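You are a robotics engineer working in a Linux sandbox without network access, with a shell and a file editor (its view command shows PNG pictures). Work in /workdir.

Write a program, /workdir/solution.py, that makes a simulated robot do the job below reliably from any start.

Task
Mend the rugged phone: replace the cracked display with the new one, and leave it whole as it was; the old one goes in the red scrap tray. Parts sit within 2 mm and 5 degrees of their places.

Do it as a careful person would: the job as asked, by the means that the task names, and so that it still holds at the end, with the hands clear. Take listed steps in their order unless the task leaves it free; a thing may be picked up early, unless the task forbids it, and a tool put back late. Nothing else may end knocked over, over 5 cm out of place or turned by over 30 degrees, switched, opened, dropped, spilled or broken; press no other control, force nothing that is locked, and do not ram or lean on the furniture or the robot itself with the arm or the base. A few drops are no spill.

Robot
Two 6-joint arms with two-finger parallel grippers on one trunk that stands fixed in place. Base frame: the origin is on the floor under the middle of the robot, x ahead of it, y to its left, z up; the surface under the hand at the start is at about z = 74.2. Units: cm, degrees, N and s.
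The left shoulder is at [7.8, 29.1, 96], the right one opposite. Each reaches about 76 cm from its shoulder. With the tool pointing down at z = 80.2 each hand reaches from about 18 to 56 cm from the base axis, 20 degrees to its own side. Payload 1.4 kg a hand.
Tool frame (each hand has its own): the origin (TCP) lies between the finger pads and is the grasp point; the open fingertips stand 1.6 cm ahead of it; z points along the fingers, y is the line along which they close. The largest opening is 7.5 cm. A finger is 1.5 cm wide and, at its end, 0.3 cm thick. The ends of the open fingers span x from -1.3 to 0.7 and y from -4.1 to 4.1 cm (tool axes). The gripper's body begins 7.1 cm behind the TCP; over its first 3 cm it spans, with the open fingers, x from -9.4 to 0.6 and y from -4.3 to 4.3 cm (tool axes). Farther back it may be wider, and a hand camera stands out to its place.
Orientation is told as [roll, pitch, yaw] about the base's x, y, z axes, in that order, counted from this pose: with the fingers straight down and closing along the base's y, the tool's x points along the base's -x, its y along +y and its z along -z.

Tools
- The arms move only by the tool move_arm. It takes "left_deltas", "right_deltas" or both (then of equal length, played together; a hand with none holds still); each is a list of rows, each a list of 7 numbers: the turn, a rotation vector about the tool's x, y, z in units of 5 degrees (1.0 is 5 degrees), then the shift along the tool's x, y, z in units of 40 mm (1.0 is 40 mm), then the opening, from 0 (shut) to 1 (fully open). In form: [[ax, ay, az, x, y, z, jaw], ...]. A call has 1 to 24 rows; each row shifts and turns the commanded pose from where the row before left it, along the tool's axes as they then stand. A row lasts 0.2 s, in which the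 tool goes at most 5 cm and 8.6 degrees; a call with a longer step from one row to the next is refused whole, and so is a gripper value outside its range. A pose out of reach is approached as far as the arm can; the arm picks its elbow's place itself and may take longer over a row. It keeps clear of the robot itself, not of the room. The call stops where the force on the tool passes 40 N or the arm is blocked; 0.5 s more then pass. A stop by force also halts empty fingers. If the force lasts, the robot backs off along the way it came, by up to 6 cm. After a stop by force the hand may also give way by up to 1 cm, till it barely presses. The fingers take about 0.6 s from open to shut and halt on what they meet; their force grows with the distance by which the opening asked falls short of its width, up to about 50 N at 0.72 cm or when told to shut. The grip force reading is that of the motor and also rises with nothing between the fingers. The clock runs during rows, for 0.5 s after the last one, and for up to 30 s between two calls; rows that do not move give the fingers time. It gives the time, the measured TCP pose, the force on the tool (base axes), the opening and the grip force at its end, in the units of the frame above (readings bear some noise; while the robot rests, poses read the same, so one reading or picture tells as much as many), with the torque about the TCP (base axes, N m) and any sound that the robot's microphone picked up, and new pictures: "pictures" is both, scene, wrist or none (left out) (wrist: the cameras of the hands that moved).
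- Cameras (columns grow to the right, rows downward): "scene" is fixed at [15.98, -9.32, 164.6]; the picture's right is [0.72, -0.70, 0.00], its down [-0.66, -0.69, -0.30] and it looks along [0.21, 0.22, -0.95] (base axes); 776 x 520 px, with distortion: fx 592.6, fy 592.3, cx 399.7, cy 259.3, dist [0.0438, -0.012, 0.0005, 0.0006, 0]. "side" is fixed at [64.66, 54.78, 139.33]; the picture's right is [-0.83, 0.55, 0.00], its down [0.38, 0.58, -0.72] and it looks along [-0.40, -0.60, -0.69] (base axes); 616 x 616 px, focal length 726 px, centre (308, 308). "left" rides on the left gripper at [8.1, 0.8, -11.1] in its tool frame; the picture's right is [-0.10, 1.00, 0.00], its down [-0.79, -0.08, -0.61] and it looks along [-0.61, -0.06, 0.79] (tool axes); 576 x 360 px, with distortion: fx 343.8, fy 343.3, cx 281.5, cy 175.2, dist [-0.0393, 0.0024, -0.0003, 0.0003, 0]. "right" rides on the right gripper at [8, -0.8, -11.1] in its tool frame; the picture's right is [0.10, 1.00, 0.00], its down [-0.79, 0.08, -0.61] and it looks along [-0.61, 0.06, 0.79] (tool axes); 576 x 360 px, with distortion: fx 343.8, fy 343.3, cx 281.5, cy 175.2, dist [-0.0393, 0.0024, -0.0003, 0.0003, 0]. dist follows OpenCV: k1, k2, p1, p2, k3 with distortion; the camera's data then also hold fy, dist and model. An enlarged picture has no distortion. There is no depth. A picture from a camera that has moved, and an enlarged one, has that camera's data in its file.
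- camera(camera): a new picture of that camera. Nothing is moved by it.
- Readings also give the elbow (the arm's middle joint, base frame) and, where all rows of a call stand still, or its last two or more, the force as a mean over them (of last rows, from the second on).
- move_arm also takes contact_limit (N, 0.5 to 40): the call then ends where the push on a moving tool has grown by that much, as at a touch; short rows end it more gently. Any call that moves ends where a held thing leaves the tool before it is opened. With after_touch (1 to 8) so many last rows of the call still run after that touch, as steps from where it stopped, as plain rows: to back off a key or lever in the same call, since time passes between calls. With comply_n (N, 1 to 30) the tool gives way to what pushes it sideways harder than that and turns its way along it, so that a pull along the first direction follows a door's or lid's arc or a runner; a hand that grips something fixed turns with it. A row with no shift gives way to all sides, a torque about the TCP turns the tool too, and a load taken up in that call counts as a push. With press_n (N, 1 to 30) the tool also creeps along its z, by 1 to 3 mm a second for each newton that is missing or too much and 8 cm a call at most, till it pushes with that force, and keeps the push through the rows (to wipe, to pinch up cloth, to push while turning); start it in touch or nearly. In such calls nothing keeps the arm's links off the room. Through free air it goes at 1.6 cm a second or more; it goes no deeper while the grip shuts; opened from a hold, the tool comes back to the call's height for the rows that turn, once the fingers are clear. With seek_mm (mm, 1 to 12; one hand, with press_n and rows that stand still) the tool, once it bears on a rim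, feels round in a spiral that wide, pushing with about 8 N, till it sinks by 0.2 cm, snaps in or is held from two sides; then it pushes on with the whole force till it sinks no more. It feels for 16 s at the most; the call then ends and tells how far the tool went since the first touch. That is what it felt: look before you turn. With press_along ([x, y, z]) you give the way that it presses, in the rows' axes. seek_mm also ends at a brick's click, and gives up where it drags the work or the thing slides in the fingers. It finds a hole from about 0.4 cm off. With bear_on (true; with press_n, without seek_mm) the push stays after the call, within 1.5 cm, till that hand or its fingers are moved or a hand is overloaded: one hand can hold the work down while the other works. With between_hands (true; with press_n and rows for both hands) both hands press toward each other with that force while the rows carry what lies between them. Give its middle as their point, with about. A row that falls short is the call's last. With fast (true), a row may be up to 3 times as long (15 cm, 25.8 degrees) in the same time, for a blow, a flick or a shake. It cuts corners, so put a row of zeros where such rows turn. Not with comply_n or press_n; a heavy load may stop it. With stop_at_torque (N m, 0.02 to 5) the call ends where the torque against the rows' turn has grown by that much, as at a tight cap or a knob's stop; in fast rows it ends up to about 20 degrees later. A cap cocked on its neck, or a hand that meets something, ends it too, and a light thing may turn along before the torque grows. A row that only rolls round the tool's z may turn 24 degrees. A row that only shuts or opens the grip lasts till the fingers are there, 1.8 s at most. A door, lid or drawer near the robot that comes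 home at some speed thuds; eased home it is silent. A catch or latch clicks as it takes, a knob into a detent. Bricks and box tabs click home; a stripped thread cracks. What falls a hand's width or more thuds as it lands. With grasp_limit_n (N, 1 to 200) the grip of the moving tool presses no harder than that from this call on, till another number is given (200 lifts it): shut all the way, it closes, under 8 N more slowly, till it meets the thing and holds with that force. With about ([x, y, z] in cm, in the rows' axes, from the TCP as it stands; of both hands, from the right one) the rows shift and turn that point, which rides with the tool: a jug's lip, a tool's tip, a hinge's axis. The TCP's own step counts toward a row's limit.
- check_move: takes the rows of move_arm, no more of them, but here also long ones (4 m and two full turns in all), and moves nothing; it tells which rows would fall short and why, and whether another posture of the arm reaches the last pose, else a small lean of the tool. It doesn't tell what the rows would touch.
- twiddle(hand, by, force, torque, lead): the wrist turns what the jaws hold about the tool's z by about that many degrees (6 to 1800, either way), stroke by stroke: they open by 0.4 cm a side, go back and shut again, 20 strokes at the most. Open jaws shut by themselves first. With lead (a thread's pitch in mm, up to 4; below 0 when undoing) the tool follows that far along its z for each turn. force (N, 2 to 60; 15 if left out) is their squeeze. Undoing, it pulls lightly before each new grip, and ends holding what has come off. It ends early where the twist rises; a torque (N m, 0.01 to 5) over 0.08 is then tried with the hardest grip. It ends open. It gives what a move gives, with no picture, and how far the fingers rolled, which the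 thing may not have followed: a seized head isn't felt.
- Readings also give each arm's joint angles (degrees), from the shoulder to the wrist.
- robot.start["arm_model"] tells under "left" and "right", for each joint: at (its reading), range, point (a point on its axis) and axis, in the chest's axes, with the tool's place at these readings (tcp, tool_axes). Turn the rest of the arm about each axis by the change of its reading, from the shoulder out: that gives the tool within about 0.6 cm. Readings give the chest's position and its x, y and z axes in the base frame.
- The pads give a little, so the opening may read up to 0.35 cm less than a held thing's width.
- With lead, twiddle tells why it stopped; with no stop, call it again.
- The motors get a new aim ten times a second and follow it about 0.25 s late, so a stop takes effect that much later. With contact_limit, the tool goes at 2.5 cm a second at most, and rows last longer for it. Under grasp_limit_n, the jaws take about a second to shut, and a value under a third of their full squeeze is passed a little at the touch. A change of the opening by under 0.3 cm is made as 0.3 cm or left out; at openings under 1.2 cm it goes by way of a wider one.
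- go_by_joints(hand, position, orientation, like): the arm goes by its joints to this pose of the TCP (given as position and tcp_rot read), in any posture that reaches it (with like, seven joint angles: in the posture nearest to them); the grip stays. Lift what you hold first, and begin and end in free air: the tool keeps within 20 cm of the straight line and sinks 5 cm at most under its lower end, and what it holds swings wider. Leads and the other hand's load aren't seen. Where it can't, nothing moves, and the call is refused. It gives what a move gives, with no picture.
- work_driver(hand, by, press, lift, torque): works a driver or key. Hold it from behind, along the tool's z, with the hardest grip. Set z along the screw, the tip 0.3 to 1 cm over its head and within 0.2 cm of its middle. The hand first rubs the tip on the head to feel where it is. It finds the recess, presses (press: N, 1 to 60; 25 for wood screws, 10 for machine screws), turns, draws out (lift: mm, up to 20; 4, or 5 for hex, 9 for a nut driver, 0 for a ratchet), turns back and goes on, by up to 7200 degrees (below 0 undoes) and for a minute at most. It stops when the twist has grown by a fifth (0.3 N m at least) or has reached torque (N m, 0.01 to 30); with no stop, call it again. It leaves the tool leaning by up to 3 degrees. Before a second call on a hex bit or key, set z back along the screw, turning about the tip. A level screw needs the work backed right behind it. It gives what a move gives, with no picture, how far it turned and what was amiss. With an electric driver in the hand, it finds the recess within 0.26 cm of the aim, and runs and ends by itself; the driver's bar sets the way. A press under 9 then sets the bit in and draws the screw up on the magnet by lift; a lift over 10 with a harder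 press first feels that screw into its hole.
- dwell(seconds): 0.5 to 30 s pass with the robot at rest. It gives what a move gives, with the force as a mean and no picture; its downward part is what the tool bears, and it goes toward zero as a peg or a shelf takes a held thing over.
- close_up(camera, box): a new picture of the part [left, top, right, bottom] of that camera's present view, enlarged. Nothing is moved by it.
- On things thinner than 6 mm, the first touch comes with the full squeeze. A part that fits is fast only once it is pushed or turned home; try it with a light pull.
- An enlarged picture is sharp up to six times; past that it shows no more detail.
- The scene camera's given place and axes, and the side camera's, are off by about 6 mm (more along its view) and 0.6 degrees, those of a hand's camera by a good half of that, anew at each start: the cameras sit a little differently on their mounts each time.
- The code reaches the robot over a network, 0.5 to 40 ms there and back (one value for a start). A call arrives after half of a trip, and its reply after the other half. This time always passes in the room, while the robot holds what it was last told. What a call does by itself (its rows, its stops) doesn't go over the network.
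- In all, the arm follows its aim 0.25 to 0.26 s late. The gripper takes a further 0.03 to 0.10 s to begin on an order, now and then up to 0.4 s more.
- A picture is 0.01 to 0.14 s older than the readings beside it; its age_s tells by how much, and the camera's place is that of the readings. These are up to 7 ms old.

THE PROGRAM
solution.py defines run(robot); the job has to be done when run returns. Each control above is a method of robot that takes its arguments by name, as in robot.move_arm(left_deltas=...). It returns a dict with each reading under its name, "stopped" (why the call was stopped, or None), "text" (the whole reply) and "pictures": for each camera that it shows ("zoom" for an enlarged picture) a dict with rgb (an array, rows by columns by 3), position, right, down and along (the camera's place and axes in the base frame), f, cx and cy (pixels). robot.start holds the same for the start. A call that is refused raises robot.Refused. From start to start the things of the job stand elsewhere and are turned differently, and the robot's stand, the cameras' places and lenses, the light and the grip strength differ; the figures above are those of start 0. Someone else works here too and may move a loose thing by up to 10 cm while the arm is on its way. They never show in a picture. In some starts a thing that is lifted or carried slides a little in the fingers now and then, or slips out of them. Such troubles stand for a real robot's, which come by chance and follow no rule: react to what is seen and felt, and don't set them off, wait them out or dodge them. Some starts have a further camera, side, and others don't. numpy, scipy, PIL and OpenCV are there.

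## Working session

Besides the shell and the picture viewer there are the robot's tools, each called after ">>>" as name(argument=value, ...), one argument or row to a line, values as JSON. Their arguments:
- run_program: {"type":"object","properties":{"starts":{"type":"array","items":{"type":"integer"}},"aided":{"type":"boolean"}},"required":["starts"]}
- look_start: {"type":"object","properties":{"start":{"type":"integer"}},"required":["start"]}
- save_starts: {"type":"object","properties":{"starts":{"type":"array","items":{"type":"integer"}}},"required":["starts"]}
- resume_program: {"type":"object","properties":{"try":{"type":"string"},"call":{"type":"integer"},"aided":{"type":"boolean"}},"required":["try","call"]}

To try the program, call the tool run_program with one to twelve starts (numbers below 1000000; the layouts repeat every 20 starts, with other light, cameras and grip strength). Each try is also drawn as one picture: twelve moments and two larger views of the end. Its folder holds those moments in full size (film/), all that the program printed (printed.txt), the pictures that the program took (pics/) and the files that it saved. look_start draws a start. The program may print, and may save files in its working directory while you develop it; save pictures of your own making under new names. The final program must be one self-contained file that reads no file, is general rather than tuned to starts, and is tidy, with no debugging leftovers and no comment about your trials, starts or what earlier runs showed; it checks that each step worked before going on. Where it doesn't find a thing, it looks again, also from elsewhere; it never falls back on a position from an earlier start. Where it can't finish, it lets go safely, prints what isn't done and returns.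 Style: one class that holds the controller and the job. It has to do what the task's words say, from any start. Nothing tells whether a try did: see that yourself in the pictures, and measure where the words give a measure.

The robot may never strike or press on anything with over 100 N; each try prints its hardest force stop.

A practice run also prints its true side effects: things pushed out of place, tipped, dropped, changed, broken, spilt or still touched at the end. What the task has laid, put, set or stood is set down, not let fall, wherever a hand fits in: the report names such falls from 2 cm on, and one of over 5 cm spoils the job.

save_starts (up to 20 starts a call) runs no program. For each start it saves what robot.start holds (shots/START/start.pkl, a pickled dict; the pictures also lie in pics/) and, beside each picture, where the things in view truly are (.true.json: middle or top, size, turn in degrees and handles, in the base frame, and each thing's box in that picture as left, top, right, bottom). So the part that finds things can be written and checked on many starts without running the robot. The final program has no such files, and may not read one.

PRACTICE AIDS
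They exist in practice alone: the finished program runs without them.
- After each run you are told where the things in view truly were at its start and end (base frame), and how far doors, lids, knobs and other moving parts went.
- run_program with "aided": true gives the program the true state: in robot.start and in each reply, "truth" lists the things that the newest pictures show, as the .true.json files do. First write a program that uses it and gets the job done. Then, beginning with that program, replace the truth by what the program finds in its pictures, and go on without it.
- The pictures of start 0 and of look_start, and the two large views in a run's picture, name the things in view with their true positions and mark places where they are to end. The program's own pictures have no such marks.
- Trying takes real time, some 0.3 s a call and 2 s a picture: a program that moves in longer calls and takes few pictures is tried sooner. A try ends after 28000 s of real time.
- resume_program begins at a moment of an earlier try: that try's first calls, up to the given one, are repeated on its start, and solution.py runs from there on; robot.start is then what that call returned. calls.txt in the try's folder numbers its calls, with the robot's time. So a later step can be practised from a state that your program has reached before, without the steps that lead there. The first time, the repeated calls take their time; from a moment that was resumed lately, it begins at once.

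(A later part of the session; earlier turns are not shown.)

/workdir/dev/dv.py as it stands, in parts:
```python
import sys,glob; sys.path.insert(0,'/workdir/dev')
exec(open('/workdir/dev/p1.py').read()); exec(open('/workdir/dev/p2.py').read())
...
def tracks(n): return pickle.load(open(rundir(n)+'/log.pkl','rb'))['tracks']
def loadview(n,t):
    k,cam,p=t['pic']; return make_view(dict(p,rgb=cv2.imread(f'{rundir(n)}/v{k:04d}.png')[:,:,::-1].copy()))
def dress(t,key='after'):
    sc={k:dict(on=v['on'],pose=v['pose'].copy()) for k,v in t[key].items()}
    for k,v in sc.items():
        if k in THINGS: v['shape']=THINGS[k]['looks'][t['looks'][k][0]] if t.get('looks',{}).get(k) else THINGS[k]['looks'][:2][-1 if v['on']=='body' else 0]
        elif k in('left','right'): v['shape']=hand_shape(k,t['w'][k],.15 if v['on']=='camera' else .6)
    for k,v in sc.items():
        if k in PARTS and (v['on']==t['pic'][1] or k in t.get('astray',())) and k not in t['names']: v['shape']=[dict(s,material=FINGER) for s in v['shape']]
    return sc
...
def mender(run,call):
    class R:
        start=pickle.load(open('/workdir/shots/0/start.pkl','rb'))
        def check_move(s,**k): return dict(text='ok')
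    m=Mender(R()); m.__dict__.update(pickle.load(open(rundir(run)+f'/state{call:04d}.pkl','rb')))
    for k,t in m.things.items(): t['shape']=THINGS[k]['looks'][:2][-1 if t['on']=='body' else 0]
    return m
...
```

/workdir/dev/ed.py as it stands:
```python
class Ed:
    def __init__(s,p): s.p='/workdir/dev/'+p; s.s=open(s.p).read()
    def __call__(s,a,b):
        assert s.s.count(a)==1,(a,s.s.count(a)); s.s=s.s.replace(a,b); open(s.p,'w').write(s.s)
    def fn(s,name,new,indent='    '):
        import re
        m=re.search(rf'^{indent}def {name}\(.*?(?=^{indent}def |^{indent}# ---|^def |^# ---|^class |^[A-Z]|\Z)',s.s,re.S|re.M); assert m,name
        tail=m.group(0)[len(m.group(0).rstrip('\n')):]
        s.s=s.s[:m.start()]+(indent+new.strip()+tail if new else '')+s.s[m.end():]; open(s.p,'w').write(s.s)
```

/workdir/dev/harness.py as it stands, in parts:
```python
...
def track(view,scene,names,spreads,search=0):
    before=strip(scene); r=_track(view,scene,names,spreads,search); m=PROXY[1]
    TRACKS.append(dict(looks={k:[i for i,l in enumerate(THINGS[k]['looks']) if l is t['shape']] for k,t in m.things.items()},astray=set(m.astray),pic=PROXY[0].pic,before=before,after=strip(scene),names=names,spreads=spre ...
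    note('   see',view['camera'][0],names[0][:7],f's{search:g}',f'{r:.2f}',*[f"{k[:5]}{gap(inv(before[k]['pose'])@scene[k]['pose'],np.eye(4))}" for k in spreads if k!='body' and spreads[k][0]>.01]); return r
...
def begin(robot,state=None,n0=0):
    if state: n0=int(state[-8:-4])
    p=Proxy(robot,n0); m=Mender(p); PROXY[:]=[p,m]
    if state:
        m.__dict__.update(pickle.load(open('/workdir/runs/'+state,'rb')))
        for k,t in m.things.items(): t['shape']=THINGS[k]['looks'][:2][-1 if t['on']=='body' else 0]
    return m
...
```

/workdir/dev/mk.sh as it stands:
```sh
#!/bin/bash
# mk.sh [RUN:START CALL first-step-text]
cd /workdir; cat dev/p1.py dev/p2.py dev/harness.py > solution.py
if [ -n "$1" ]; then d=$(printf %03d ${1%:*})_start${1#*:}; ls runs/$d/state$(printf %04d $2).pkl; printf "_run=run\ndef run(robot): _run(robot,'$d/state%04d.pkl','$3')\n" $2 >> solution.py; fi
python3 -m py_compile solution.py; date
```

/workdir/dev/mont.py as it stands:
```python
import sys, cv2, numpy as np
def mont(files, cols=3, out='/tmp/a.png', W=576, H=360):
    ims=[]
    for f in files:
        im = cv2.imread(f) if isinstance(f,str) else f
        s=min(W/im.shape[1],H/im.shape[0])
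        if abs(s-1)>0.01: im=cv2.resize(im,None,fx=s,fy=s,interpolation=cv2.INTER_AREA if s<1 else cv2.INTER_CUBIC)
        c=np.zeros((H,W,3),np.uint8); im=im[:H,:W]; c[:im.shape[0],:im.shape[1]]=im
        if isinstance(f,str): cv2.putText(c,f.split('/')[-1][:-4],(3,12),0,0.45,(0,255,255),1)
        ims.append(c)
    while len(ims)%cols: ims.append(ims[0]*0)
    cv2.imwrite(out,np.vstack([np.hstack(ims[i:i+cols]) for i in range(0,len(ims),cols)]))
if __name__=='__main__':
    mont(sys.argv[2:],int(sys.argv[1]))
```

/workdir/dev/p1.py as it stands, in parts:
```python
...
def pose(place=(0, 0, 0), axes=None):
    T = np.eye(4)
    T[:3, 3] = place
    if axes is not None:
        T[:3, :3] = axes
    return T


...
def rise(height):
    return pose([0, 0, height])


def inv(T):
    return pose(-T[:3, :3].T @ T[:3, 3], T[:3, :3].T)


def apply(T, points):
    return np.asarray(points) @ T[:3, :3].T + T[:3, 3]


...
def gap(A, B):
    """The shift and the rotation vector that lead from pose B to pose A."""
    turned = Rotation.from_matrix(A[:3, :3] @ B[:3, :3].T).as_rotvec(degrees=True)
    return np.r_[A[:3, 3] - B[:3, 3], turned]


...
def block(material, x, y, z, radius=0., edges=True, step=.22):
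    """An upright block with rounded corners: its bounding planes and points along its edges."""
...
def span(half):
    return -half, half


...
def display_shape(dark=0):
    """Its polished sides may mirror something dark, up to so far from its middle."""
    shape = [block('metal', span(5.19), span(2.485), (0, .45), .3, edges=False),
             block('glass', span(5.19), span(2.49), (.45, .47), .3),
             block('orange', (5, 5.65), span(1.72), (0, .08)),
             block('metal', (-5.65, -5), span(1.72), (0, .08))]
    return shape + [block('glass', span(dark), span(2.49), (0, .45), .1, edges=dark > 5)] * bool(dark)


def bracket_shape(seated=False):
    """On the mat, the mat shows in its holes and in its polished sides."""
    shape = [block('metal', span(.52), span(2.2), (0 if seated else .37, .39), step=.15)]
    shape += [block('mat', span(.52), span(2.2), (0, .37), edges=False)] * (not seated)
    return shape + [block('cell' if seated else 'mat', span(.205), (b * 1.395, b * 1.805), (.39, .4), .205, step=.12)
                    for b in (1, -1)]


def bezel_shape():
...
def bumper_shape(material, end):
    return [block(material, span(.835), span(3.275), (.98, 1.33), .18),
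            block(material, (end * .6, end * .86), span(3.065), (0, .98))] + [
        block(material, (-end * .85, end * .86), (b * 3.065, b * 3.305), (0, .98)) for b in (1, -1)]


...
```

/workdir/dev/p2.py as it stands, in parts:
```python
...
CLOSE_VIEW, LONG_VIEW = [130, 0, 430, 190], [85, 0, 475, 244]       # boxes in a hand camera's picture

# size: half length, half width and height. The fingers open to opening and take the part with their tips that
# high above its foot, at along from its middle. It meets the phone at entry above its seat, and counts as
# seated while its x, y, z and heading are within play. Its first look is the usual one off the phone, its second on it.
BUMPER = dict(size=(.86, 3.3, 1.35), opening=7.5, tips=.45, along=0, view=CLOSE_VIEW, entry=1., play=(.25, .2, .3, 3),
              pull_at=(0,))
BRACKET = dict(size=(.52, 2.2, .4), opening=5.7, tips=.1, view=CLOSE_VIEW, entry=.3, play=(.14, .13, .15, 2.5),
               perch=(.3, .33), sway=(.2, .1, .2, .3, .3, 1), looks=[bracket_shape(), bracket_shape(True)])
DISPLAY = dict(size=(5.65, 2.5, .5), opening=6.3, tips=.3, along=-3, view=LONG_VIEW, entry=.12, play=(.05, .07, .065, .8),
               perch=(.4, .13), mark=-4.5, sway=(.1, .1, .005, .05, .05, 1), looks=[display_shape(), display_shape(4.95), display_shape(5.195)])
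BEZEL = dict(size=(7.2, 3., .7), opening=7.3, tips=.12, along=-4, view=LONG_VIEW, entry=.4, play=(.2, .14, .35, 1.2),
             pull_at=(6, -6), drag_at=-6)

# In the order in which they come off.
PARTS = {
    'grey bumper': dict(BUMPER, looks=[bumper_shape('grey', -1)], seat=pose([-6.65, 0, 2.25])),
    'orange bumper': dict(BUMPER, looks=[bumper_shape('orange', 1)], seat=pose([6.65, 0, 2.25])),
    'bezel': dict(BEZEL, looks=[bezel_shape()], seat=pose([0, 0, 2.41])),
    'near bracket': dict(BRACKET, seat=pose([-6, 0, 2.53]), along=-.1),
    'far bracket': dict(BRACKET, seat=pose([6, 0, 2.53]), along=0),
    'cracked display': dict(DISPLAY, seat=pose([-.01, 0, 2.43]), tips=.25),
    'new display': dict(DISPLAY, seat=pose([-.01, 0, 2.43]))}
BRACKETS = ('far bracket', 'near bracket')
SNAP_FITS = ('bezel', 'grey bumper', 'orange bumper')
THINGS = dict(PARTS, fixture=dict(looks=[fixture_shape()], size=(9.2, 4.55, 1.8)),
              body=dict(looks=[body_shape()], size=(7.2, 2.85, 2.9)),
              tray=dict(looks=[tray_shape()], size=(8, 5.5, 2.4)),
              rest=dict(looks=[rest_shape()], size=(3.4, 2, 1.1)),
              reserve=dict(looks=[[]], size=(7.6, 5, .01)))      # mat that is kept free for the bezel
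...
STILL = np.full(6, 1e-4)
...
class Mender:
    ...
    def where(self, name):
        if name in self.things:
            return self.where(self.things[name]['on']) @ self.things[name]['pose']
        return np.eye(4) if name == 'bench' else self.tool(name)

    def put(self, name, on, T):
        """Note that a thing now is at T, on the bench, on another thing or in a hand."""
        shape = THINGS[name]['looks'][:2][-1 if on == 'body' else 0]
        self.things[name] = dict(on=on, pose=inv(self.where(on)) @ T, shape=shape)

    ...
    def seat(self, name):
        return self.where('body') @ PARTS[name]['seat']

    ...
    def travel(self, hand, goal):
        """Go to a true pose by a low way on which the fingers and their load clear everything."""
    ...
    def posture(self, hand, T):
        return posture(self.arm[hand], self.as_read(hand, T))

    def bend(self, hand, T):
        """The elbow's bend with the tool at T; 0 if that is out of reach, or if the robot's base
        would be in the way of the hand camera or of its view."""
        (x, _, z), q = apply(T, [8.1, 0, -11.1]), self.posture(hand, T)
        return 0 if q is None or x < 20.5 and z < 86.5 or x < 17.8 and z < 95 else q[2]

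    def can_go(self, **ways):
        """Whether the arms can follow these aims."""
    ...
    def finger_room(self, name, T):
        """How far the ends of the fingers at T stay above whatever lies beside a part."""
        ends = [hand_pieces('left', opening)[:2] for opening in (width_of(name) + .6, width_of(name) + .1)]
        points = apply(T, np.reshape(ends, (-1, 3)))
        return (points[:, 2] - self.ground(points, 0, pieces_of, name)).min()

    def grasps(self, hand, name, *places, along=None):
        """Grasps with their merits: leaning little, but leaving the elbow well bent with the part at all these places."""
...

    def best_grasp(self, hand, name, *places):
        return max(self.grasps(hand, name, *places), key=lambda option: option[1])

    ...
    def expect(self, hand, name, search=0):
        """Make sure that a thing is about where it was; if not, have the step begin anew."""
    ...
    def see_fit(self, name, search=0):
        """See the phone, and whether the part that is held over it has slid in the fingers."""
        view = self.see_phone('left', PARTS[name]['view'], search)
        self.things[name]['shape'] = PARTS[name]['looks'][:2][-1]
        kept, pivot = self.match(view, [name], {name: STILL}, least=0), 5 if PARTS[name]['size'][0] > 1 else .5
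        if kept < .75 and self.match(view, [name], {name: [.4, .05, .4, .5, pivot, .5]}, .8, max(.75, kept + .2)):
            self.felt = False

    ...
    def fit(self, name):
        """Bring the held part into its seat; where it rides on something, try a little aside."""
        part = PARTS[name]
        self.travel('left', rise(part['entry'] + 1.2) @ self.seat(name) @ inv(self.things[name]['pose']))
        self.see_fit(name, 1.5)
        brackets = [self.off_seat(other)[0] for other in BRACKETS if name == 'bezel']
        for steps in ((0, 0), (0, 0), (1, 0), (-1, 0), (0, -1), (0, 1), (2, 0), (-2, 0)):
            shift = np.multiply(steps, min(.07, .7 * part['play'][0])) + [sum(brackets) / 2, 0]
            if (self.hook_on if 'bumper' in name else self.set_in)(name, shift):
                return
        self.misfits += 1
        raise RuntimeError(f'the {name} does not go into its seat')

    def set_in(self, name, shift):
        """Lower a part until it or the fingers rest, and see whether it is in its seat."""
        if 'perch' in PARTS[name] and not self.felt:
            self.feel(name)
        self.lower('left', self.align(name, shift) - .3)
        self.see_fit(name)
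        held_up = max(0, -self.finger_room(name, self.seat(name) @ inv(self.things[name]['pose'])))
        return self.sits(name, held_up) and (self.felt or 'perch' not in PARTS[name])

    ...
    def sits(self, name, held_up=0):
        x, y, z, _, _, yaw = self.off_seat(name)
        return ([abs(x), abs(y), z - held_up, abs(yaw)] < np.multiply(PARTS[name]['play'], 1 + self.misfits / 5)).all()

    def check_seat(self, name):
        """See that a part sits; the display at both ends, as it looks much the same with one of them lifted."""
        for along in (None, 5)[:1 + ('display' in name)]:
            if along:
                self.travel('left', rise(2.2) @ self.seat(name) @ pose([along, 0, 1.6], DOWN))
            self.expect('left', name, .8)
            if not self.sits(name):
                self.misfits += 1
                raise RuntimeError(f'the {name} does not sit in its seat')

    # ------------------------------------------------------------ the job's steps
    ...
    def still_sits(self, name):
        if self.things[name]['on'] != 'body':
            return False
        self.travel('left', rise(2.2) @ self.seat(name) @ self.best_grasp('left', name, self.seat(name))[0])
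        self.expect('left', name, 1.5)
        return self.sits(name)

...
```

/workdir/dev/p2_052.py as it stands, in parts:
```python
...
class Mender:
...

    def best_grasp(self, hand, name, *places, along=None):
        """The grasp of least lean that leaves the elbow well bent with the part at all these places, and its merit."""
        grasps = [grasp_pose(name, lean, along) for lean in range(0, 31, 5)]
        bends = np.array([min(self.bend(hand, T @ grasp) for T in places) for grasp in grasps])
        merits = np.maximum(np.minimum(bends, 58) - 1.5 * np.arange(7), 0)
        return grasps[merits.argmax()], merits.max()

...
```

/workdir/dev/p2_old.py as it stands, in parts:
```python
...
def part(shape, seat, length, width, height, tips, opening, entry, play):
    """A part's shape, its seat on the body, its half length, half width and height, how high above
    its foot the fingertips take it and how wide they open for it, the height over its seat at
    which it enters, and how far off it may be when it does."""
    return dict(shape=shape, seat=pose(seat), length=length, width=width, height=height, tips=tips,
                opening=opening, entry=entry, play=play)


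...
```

View /tmp/a.png

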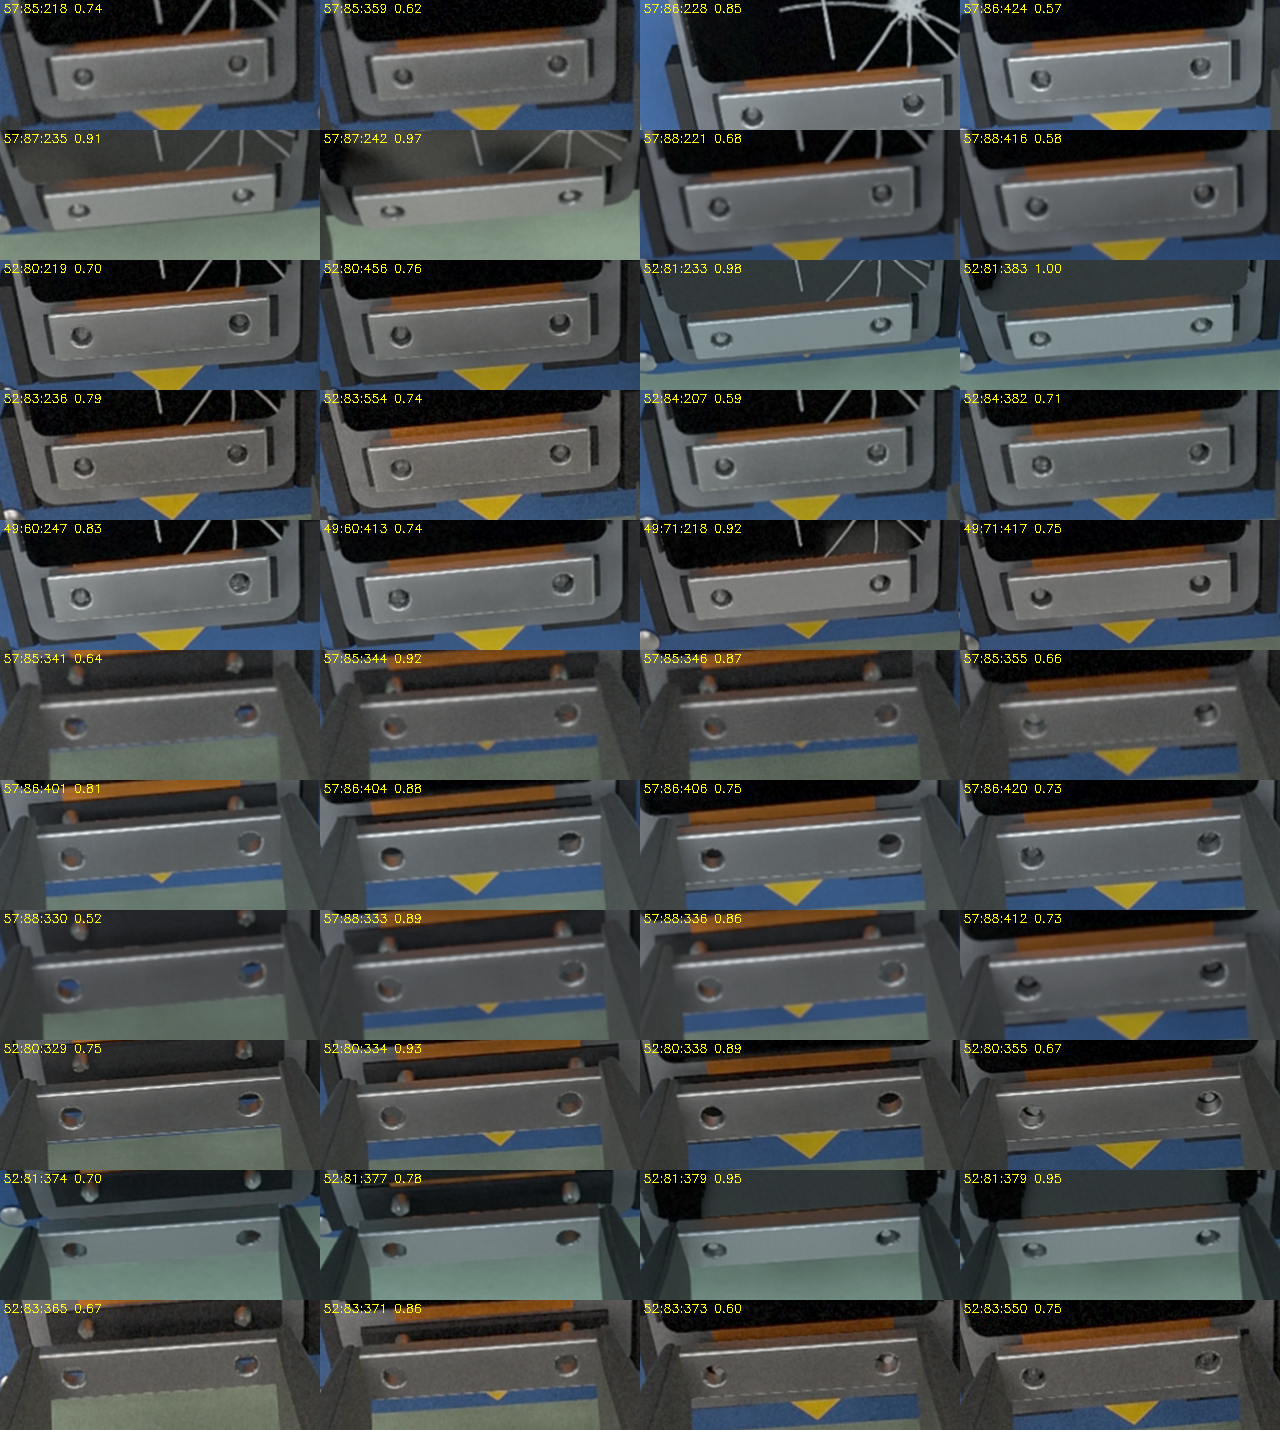

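```bash
cd /workdir; cat > /tmp/fb.py <<'E'
import sys; sys.path.insert(0,'/workdir/dev')
from dv import *
name='far bracket'
def look(side,top='metal',hx=0,hr=.205,L=2.2):
    shape=[block(top,span(.52),span(L),(.37,.39),step=.15), block('metal',span(.52),span(L),(0,.37),edges=False)]
    if side: shape+=[block(side,(-.525,0),span(1.72),(0,.37),edges=False)]
    return shape+[block('cell',(hx-hr,hx+hr),(b*1.6-hr,b*1.6+hr),(.39,.4),hr,step=.12) for b in (1,-1)]
V={'old':bracket_shape(True),'or':look('orange'),'or2':look('orange',hx=-.03,hr=.19)}
on=sys.argv[1]
for run in sys.argv[2:]:
    T=tracks(run)
    if on=='body': ts=[t for t in T if name in t['spreads'] and 'slack' in t['spreads'] and t['after'][name]['on']=='body' and t['r']>.6]; ts=ts[:1]+ts[2:3]+ts[-1:]*(len(ts)>3)
    else: ts=[t for t in T if t['names']==[name] and t['after'][name]['on']=='left' and t['looks'][name]==[1] and not t['search']][:8]
    for t in ts:
        v=loadview(run,t); s=f"{run}:{t['pic'][0]}"
        for k,shape in V.items():
            sc=dress(t,'before'); sc[name]['shape']=shape
            if on=='body':
                sc[name]['pose']=PARTS[name]['seat']; r=track(v,sc,t['names'],t['spreads'],t['search']); r2=track(v,sc,[name],{name:STILL})
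                s+=f" | {k} {r:.2f} {r2:.2f} {gap(sc[name]['pose'],PARTS[name]['seat'])[[0,1,2]]}"
            else:
                p=sc[name]['pose']; r=track(v,sc,[name],{name:STILL}); r2=track(v,sc,[name],{name:[.4,.05,.4,.5,.5,.5]},.8)
                s+=f" | {k} {r:.2f} {r2:.2f} {gap(sc[name]['pose'],p)[[0,2]]}"
        print(s)
E
python3 /tmp/fb.py body 57:85 57:86 57:87 57:88 52:80 52:81 52:83 52:84 49:60 49:71 & python3 /tmp/fb.py left 57:85 57:86 57:88 52:81 > /tmp/o2; wait; cat /tmp/o2
```

```text
57:85:218 | old 0.90 0.74 [-0.05  0.01 -0.  ] | or 0.91 0.80 [-0.06  0.01 -0.  ] | or2 0.90 0.78 [-0.07  0.01  0.04]
57:85:224 | old 0.84 0.41 [-0.25  0.   -0.05] | or 0.86 0.76 [-0.05 -0.   -0.03] | or2 0.85 0.70 [-0.07  0.    0.01]
57:85:359 | old 0.87 0.62 [-0.05  0.01  0.01] | or 0.91 0.77 [-0.04  0.01  0.  ] | or2 0.91 0.77 [-0.05  0.02  0.04]
57:86:228 | old 0.88 0.37 [-0.23  0.   -0.01] | or 0.90 0.82 [-0.03 -0.   -0.  ] | or2 0.88 0.75 [-0.04  0.    0.03]
57:86:239 | old 0.82 0.63 [ 0.03 -0.01 -0.03] | or 0.82 0.75 [-0.   -0.   -0.02] | or2 0.79 0.61 [-0.02 -0.   -0.  ]
57:86:424 | old 0.86 0.57 [-0.1  -0.02 -0.01] | or 0.90 0.83 [-0.04 -0.03 -0.03] | or2 0.89 0.75 [-0.06 -0.02 -0.  ]
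57:87:235 | old 0.83 0.91 [ 0.02  0.02 -0.02] | or 0.93 0.94 [ 0.02  0.01 -0.03] | or2 0.91 0.85 [ 0.02  0.02 -0.02]
57:87:242 | old 0.88 0.97 [ 0.03  0.01 -0.01] | or 0.90 0.93 [ 0.03  0.01 -0.01] | or2 0.88 0.83 [0.01 0.02 0.01]
57:88:221 | old 0.87 0.68 [-0.04  0.01 -0.  ] | or 0.85 0.77 [-0.05  0.01 -0.  ] | or2 0.86 0.82 [-0.06  0.01  0.05]
57:88:227 | old 0.84 0.73 [-0.    0.   -0.05] | or 0.83 0.80 [-0.04  0.   -0.02] | or2 0.84 0.74 [-0.07  0.01  0.03]
57:88:416 | old 0.83 0.58 [-0.03  0.03  0.01] | or 0.89 0.77 [-0.04  0.03  0.02] | or2 0.88 0.69 [-0.05  0.03  0.05]
52:80:219 | old 0.87 0.71 [ 0.   -0.02 -0.  ] | or 0.92 0.87 [-0.01 -0.02 -0.01] | or2 0.93 0.87 [-0.01 -0.02  0.  ]
52:80:224 | old 0.86 0.76 [ 0.01 -0.03 -0.02] | or 0.88 0.80 [-0.03 -0.03 -0.02] | or2 0.85 0.71 [-0.03 -0.03 -0.  ]
52:80:456 | old 0.89 0.75 [0.03 0.   0.  ] | or 0.91 0.84 [ 0.01  0.   -0.  ] | or2 0.90 0.80 [0.01 0.   0.  ]
52:81:233 | old 0.90 0.98 [ 0.01  0.02 -0.01] | or 0.93 1.00 [-0.    0.02 -0.01] | or2 0.95 0.98 [-0.    0.02 -0.  ]
52:81:241 | old 0.86 0.98 [ 0.02  0.02 -0.02] | or 0.95 0.98 [-0.01  0.02 -0.01] | or2 0.93 0.90 [-0.01  0.02 -0.01]
52:81:383 | old 0.93 1.00 [-0.02  0.02 -0.02] | or 0.98 1.00 [-0.03  0.02 -0.02] | or2 0.96 0.90 [-0.03  0.02 -0.01]
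52:83:236 | old 0.89 0.80 [-0.02  0.01  0.  ] | or 0.88 0.82 [-0.04  0.01 -0.  ] | or2 0.88 0.85 [-0.04  0.02  0.01]
52:83:241 | old 0.87 0.67 [-0.01  0.01 -0.01] | or 0.86 0.74 [-0.04  0.01 -0.01] | or2 0.86 0.75 [-0.03  0.01  0.  ]
52:83:554 | old 0.89 0.78 [-0.06 -0.01  0.  ] | or 0.86 0.81 [-0.04 -0.01 -0.  ] | or2 0.89 0.81 [-0.03 -0.01  0.01]
52:84:207 | old 0.88 0.66 [-0.02  0.01  0.  ] | or 0.91 0.80 [-0.02  0.01  0.01] | or2 0.90 0.76 [-0.02  0.01  0.01]
52:84:213 | old 0.88 0.77 [ 0.01  0.   -0.01] | or 0.86 0.74 [-0.03  0.   -0.02] | or2 0.88 0.85 [-0.    0.01  0.  ]
52:84:382 | old 0.89 0.71 [0.02 0.04 0.  ] | or 0.90 0.77 [-0.02  0.04 -0.01] | or2 0.90 0.76 [-0.01  0.04  0.  ]
49:60:247 | old 0.90 0.84 [-0.05  0.02 -0.01] | or 0.90 0.86 [-0.08  0.02 -0.01] | or2 0.88 0.83 [-0.06  0.02 -0.  ]
49:60:256 | old 0.92 0.84 [-0.04  0.02 -0.02] | or 0.89 0.78 [-0.08  0.02 -0.03] | or2 0.89 0.78 [-0.05  0.02 -0.  ]
49:60:413 | old 0.90 0.70 [-0.03  0.04 -0.01] | or 0.92 0.83 [-0.02  0.04 -0.01] | or2 0.91 0.75 [-0.02  0.05  0.01]
49:71:218 | old 0.93 0.90 [-0.02  0.03 -0.02] | or 0.97 1.00 [-0.05  0.03 -0.01] | or2 0.96 0.94 [-0.05  0.03 -0.01]
49:71:228 | old 0.95 0.97 [-0.02  0.03 -0.02] | or 0.96 0.98 [-0.04  0.03 -0.01] | or2 0.95 0.91 [-0.04  0.03 -0.01]
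49:71:417 | old 0.90 0.74 [0.06 0.02 0.  ] | or 0.94 0.95 [0.05 0.02 0.  ] | or2 0.93 0.90 [0.05 0.02 0.02]
57:85:341 | old 0.36 0.64 [-0.16  0.19] | or 0.35 0.42 [0.88 0.09] | or2 0.34 0.42 [0.85 0.14]
57:85:344 | old 0.70 0.92 [-0.06  0.04] | or 0.69 0.74 [-0.01 -0.03] | or2 0.57 0.70 [-0.04 -0.  ]
57:85:346 | old 0.87 0.87 [-0.01  0.02] | or 0.69 0.76 [ 0.04 -0.05] | or2 0.73 0.73 [ 0.02 -0.03]
57:85:348 | old 0.65 0.67 [-0.01  0.04] | or 0.54 0.41 [0.08 0.22] | or2 0.57 0.34 [0.15 0.1 ]
57:85:353 | old 0.91 0.92 [-0.07  0.1 ] | or 0.71 0.89 [0.01 0.01] | or2 0.68 0.77 [-0.01  0.02]
57:85:355 | old 0.72 0.66 [-0.07  0.09] | or 0.56 0.39 [0.12 0.17] | or2 0.54 0.31 [0.14 0.13]
57:86:401 | old 0.58 0.81 [-0.09  0.18] | or 0.39 0.70 [-0.    0.07] | or2 0.50 0.72 [-0.03  0.09]
57:86:404 | old 0.88 0.76 [-0.08  0.11] | or 0.70 0.87 [ 0.08 -0.09] | or2 0.74 0.76 [ 0.08 -0.11]
57:86:406 | old 0.70 0.75 [ 0.04 -0.02] | or 0.63 0.43 [0.13 0.13] | or2 0.60 0.34 [0.13 0.13]
57:86:408 | old 0.95 0.96 [-0.08  0.11] | or 0.78 0.95 [0.   0.02] | or2 0.73 0.83 [ 0.02 -0.02]
57:86:416 | old 0.95 0.94 [-0.09  0.12] | or 0.79 0.98 [0.01 0.01] | or2 0.74 0.84 [ 0.03 -0.03]
57:86:418 | old 0.94 0.93 [-0.08  0.11] | or 0.78 0.94 [0.01 0.01] | or2 0.75 0.84 [ 0.03 -0.03]
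57:86:420 | old 0.75 0.73 [-0.16  0.21] | or 0.62 0.84 [-0.04  0.14] | or2 0.51 0.69 [-0.05  0.16]
57:88:330 | old 0.49 0.52 [-0.12  0.16] | or 0.36 0.36 [ 0.   -0.01] | or2 0.27 0.33 [-0.05  0.07]
57:88:333 | old 0.65 0.89 [-0.07  0.06] | or 0.65 0.70 [-0.02 -0.01] | or2 0.47 0.65 [-0.01 -0.02]
57:88:336 | old 0.86 0.86 [-0.02  0.02] | or 0.67 0.65 [ 0.03 -0.04] | or2 0.62 0.62 [ 0.04 -0.07]
57:88:338 | old 0.93 0.94 [ 0.01 -0.02] | or 0.66 0.42 [0.16 0.11] | or2 0.64 0.66 [ 0.04 -0.08]
57:88:341 | old 0.89 0.89 [ 0.01 -0.02] | or 0.70 0.75 [ 0.08 -0.1 ] | or2 0.66 0.74 [ 0.06 -0.1 ]
57:88:343 | old 0.70 0.73 [-0.04  0.04] | or 0.49 0.31 [0.12 0.17] | or2 0.48 0.32 [0.11 0.19]
57:88:396 | old 0.38 0.67 [-0.14  0.17] | or 0.40 0.52 [0.86 0.13] | or2 0.28 0.52 [0.84 0.16]
57:88:400 | old 0.69 0.89 [-0.1   0.11] | or 0.85 0.91 [-0.02  0.01] | or2 0.68 0.79 [ 0.02 -0.06]
52:81:374 | old 0.70 0.70 [-0.    0.01] | or 0.72 0.72 [ 0.01 -0.01] | or2 0.63 0.61 [ 0.04 -0.05]
52:81:377 | old 0.79 0.80 [-0.08  0.12] | or 0.79 0.78 [ 0.01 -0.02] | or2 0.62 0.64 [ 0.03 -0.05]
52:81:379 | old 0.95 0.93 [ 0.02 -0.03] | or 0.94 0.90 [ 0.04 -0.06] | or2 0.83 0.78 [ 0.08 -0.12]
```

```bash
cd /workdir/dev; cat > e42.py <<'E'
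from ed import Ed
e=Ed('p1.py')
e("block('glass', span(5.19), span(2.49), (.45, .47), .3)","block('glass', span(5.19), span(2.48), (.45, .47), .3)")
e("block('metal', span(5.19), span(2.485), (0, .45), .3, edges=False)","block('metal', span(5.19), span(2.475), (0, .45), .3, edges=False)")
e("block('glass', span(dark), span(2.49), (0, .45)","block('glass', span(dark), span(2.48), (0, .45)")
e.fn('bracket_shape','''def bracket_shape(mirrored, holes):
    """Its polished sides mirror what lies beside it."""
    shape = [block('metal', span(.517), span(2.185), (0 if mirrored == 'metal' else .37, .39), step=.15),
             block('metal', span(.515), span(2.18), (0, .37), edges=False),
             block(mirrored, span(.517), span(1.72 if mirrored == 'orange' else 2.185), (0, .37), edges=False)]
    return shape + [block(holes, span(.205), (b * 1.385, b * 1.795), (.39, .4), .205, step=.12) for b in (1, -1)]
''',indent='')
e=Ed('p2.py')
s=e.s; a=s.index("# size: half length"); b=s.index("BRACKETS = (")
e(s[a:b],'''# size: half length, half width and height.
# opening, tips, along: the fingers open so wide and take the part with their tips so high above its foot,
#     so far from its middle. pull_at, drag_at: where else they may take or touch it.
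# entry: how high above its seat it first meets the phone. play: the x, y, z and heading within which it sits.
# perch: how far beside its seat it can be rested, and at what height. mark: the place that the camera tells best.
# looks: its shapes, of which aloft and seated name the ones over and on the phone. sway: how far off it may lie there.
BUMPER = dict(size=(.86, 3.3, 1.35), opening=7.5, tips=.45, along=0, pull_at=(0,), view=CLOSE_VIEW,
              entry=1., play=(.25, .2, .3, 3))
BEZEL = dict(size=(7.2, 3., .7), opening=7.3, tips=.12, along=-4, pull_at=(6, -6), drag_at=-6, view=LONG_VIEW,
             entry=.4, play=(.2, .14, .35, 1.2))
BRACKET = dict(size=(.52, 2.2, .4), opening=5.7, tips=.16, view=CLOSE_VIEW, entry=.3, play=(.12, .12, .2, 2.5),
               perch=(.3, .33), aloft=1, sway=(.2, .1, .2, .3, .3, 1),
               looks=[bracket_shape('mat', 'mat'), bracket_shape('metal', 'cell'), bracket_shape('orange', 'cell')])
DISPLAY = dict(size=(5.65, 2.5, .5), opening=6.3, tips=.28, along=-3, view=LONG_VIEW, entry=.12,
               play=(.05, .07, .065, .8), perch=(.4, .13), mark=-4.5, aloft=1, seated=1, sway=(.1, .1, .005, .05, .05, 1),
               looks=[display_shape(), display_shape(4.95), display_shape(5.195)], seat=pose([-.02, 0, 2.43]))

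# In the order in which they come off.
PARTS = {
    'grey bumper': dict(BUMPER, looks=[bumper_shape('grey', -1)], seat=pose([-6.65, 0, 2.25])),
    'orange bumper': dict(BUMPER, looks=[bumper_shape('orange', 1)], seat=pose([6.65, 0, 2.25])),
    'bezel': dict(BEZEL, looks=[bezel_shape()], seat=pose([0, 0, 2.41])),
    'near bracket': dict(BRACKET, seat=pose([-6.01, 0, 2.53]), along=-.15, seated=1),
    'far bracket': dict(BRACKET, seat=pose([5.97, 0, 2.53]), along=.2, seated=2),
    'cracked display': dict(DISPLAY, tips=.25),
    'new display': DISPLAY}
''')
e("THINGS[name]['looks'][:2][-1 if on == 'body' else 0]","THINGS[name]['looks'][THINGS[name].get('seated', 0) if on == 'body' else 0]")
e("PARTS[name]['looks'][:2][-1]","PARTS[name]['looks'][PARTS[name].get('aloft', 0)]")
e.fn('bend','''def bend(self, hand, T):
        """The elbow's bend with the tool at T; 0 if that is out of reach, if the robot's base would be
        in the way of the hand camera or of its view, or if the hand would come near the leaflet."""
        (x, _, z), q = apply(T, [8.1, 0, -11.1]), self.posture(hand, T)
        ahead = apply(T, [-9.4, 0, -10])[0] - self.where('fixture')[0, 3]
        return 0 if q is None or x < 20.5 and z < 86.5 or x < 17.8 and z < 95 or ahead > 17.3 else q[2]
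''')
e('''        self.travel('left', rise(part['entry'] + 1.2) @ self.seat(name) @ inv(self.things[name]['pose']))
''','''        above = rise(part['entry'] + 1.2) @ self.seat(name) @ inv(self.things[name]['pose'])
        if not self.bend('left', above):
            raise RuntimeError(f'the {name} is askew in the fingers')
        self.travel('left', above)
''')
e("held_up = max(0, -self.finger_room(name, self.seat(name) @ inv(self.things[name]['pose'])))",
  "room = self.finger_room(name, self.seat(name) @ inv(self.things[name]['pose']))\n        held_up = np.clip(-room, 0, .1) if 'display' in name else 0")
e.fn('check_seat','''def check_seat(self, name):
        """See that a part sits; the display at both ends, as it looks much the same with one of them lifted."""
        for end in ('near', 'far')[:1 + ('display' in name)]:
            if end == 'far':
                self.hover(name, 5)
            self.expect('left', name, .8)
            if not self.sits(name):
                self.misfits += 1
                raise RuntimeError(f'the {name} does not sit in its seat')
''')
e('''    def check_seat(self, name):''','''    def hover(self, name, along=None):
        """Bring the left hand to where it has a good view of a part's seat."""
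        self.travel('left', rise(2.2) @ self.seat(name) @ self.best_grasp('left', name, self.seat(name), along=along)[0])

    def check_seat(self, name):''')
e('''        self.travel('left', rise(2.2) @ self.seat(name) @ self.best_grasp('left', name, self.seat(name))[0])
        self.expect('left', name, 1.5)''','''        self.hover(name)
        self.expect('left', name, 1.5)''')
e('''    def best_grasp(self, hand, name, *places):
        return max(self.grasps(hand, name, *places), key''','''    def best_grasp(self, hand, name, *places, along=None):
        return max(self.grasps(hand, name, *places, along=along), key''')
e=Ed('harness.py')
e("THINGS[k]['looks'][:2][-1 if t['on']=='body' else 0]","THINGS[k]['looks'][THINGS[k].get('seated',0) if t['on']=='body' else 0]")
E
PYTHONPATH=. python3 e42.py; sed -n '/^def bracket_shape/,/^def bezel_shape/p' p1.py; cd ..; dev/mk.sh; cat > /tmp/t.py <<'E'
import sys; sys.path.insert(0,'/workdir/dev')
from dv import *
m=mender('57:87',295)
for n in PARTS:
    for al in (None,5)[:1+('display' in n)]:
        g,me=m.best_grasp('left',n,m.seat(n),along=al); print(n,al,round(np.degrees(np.arcsin(g[0,2]))),me)
m=mender('57:86',313)
for n in PARTS:
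    for al in (None,5)[:1+('display' in n)]:
        g,me=m.best_grasp('left',n,m.seat(n),along=al); print(n,al,round(np.degrees(np.arcsin(g[0,2]))),me)
E
python3 /tmp/t.py
```

```text
def bracket_shape(mirrored, holes):
    """Its polished sides mirror what lies beside it."""
    shape = [block('metal', span(.517), span(2.185), (0 if mirrored == 'metal' else .37, .39), step=.15),
             block('metal', span(.515), span(2.18), (0, .37), edges=False),
             block(mirrored, span(.517), span(1.72 if mirrored == 'orange' else 2.185), (0, .37), edges=False)]
    return shape + [block(holes, span(.205), (b * 1.385, b * 1.795), (.39, .4), .205, step=.12) for b in (1, -1)]


def bezel_shape():
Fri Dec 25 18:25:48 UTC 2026
grey bumper None 0 58.0
orange bumper None 25 50.5
bezel None 0 58.0
near bracket None 0 58.0
far bracket None 25 50.5
cracked display None 5 56.5
cracked display 5 20 51.55495083467491
new display None 5 56.5
new display 5 20 51.529153864763856
grey bumper None 0 58.0
orange bumper None 0 58.0
bezel None 0 58.0
near bracket None 0 58.0
far bracket None 0 58.0
cracked display None 0 58.0
cracked display 5 0 58.0
new display None 0 58.0
new display 5 0 58.0
```

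```bash
cd /workdir; ls; ls dev; wc -l dev/p1.py dev/p2.py; cat dev/mk.sh
```

```text
__pycache__
dev
pics
runs
shots
solution.py
start0
ba.py
base.py
calt.py
ctl0.py
depth.py
dv.py
e11.py
e12.py
e13.py
e14.py
e15.py
e16.py
e17.py
e18.py
e19.py
e20.py
e21.py
e22.py
e23.py
e24.py
e25.py
e26.py
e27.py
e28.py
e29.py
e30.py
e31.py
e32.py
e33.py
e34.py
e35.py
e40.py
e41.py
e42.py
ed.py
fing.py
fr.py
free.py
geo1.py
geo2.py
hand.py
harness.py
kfit.py
lag.py
lag2.py
mk.sh
mont.py
mv.py
p1.py
p1_041.py
p1_047.py
p1_049.py
p1_052.py
p1_055.py
p2.py
p2_041.py
p2_047.py
p2_049.py
p2_052.py
p2_055.py
p2_old.py
pegs.py
plot.py
r.py
res.py
resid.py
search.py
search2.py
t1.py
tab.py
tcal.py
top.py
vis0.py
x1.py
x2.py
  619 dev/p1.py
 1121 dev/p2.py
 1740 total
#!/bin/bash
# mk.sh [RUN:START CALL first-step-text]
cd /workdir; cat dev/p1.py dev/p2.py dev/harness.py > solution.py
if [ -n "$1" ]; then d=$(printf %03d ${1%:*})_start${1#*:}; ls runs/$d/state$(printf %04d $2).pkl; printf "_run=run\ndef run(robot): _run(robot,'$d/state%04d.pkl','$3')\n" $2 >> solution.py; fi
python3 -m py_compile solution.py; date
```

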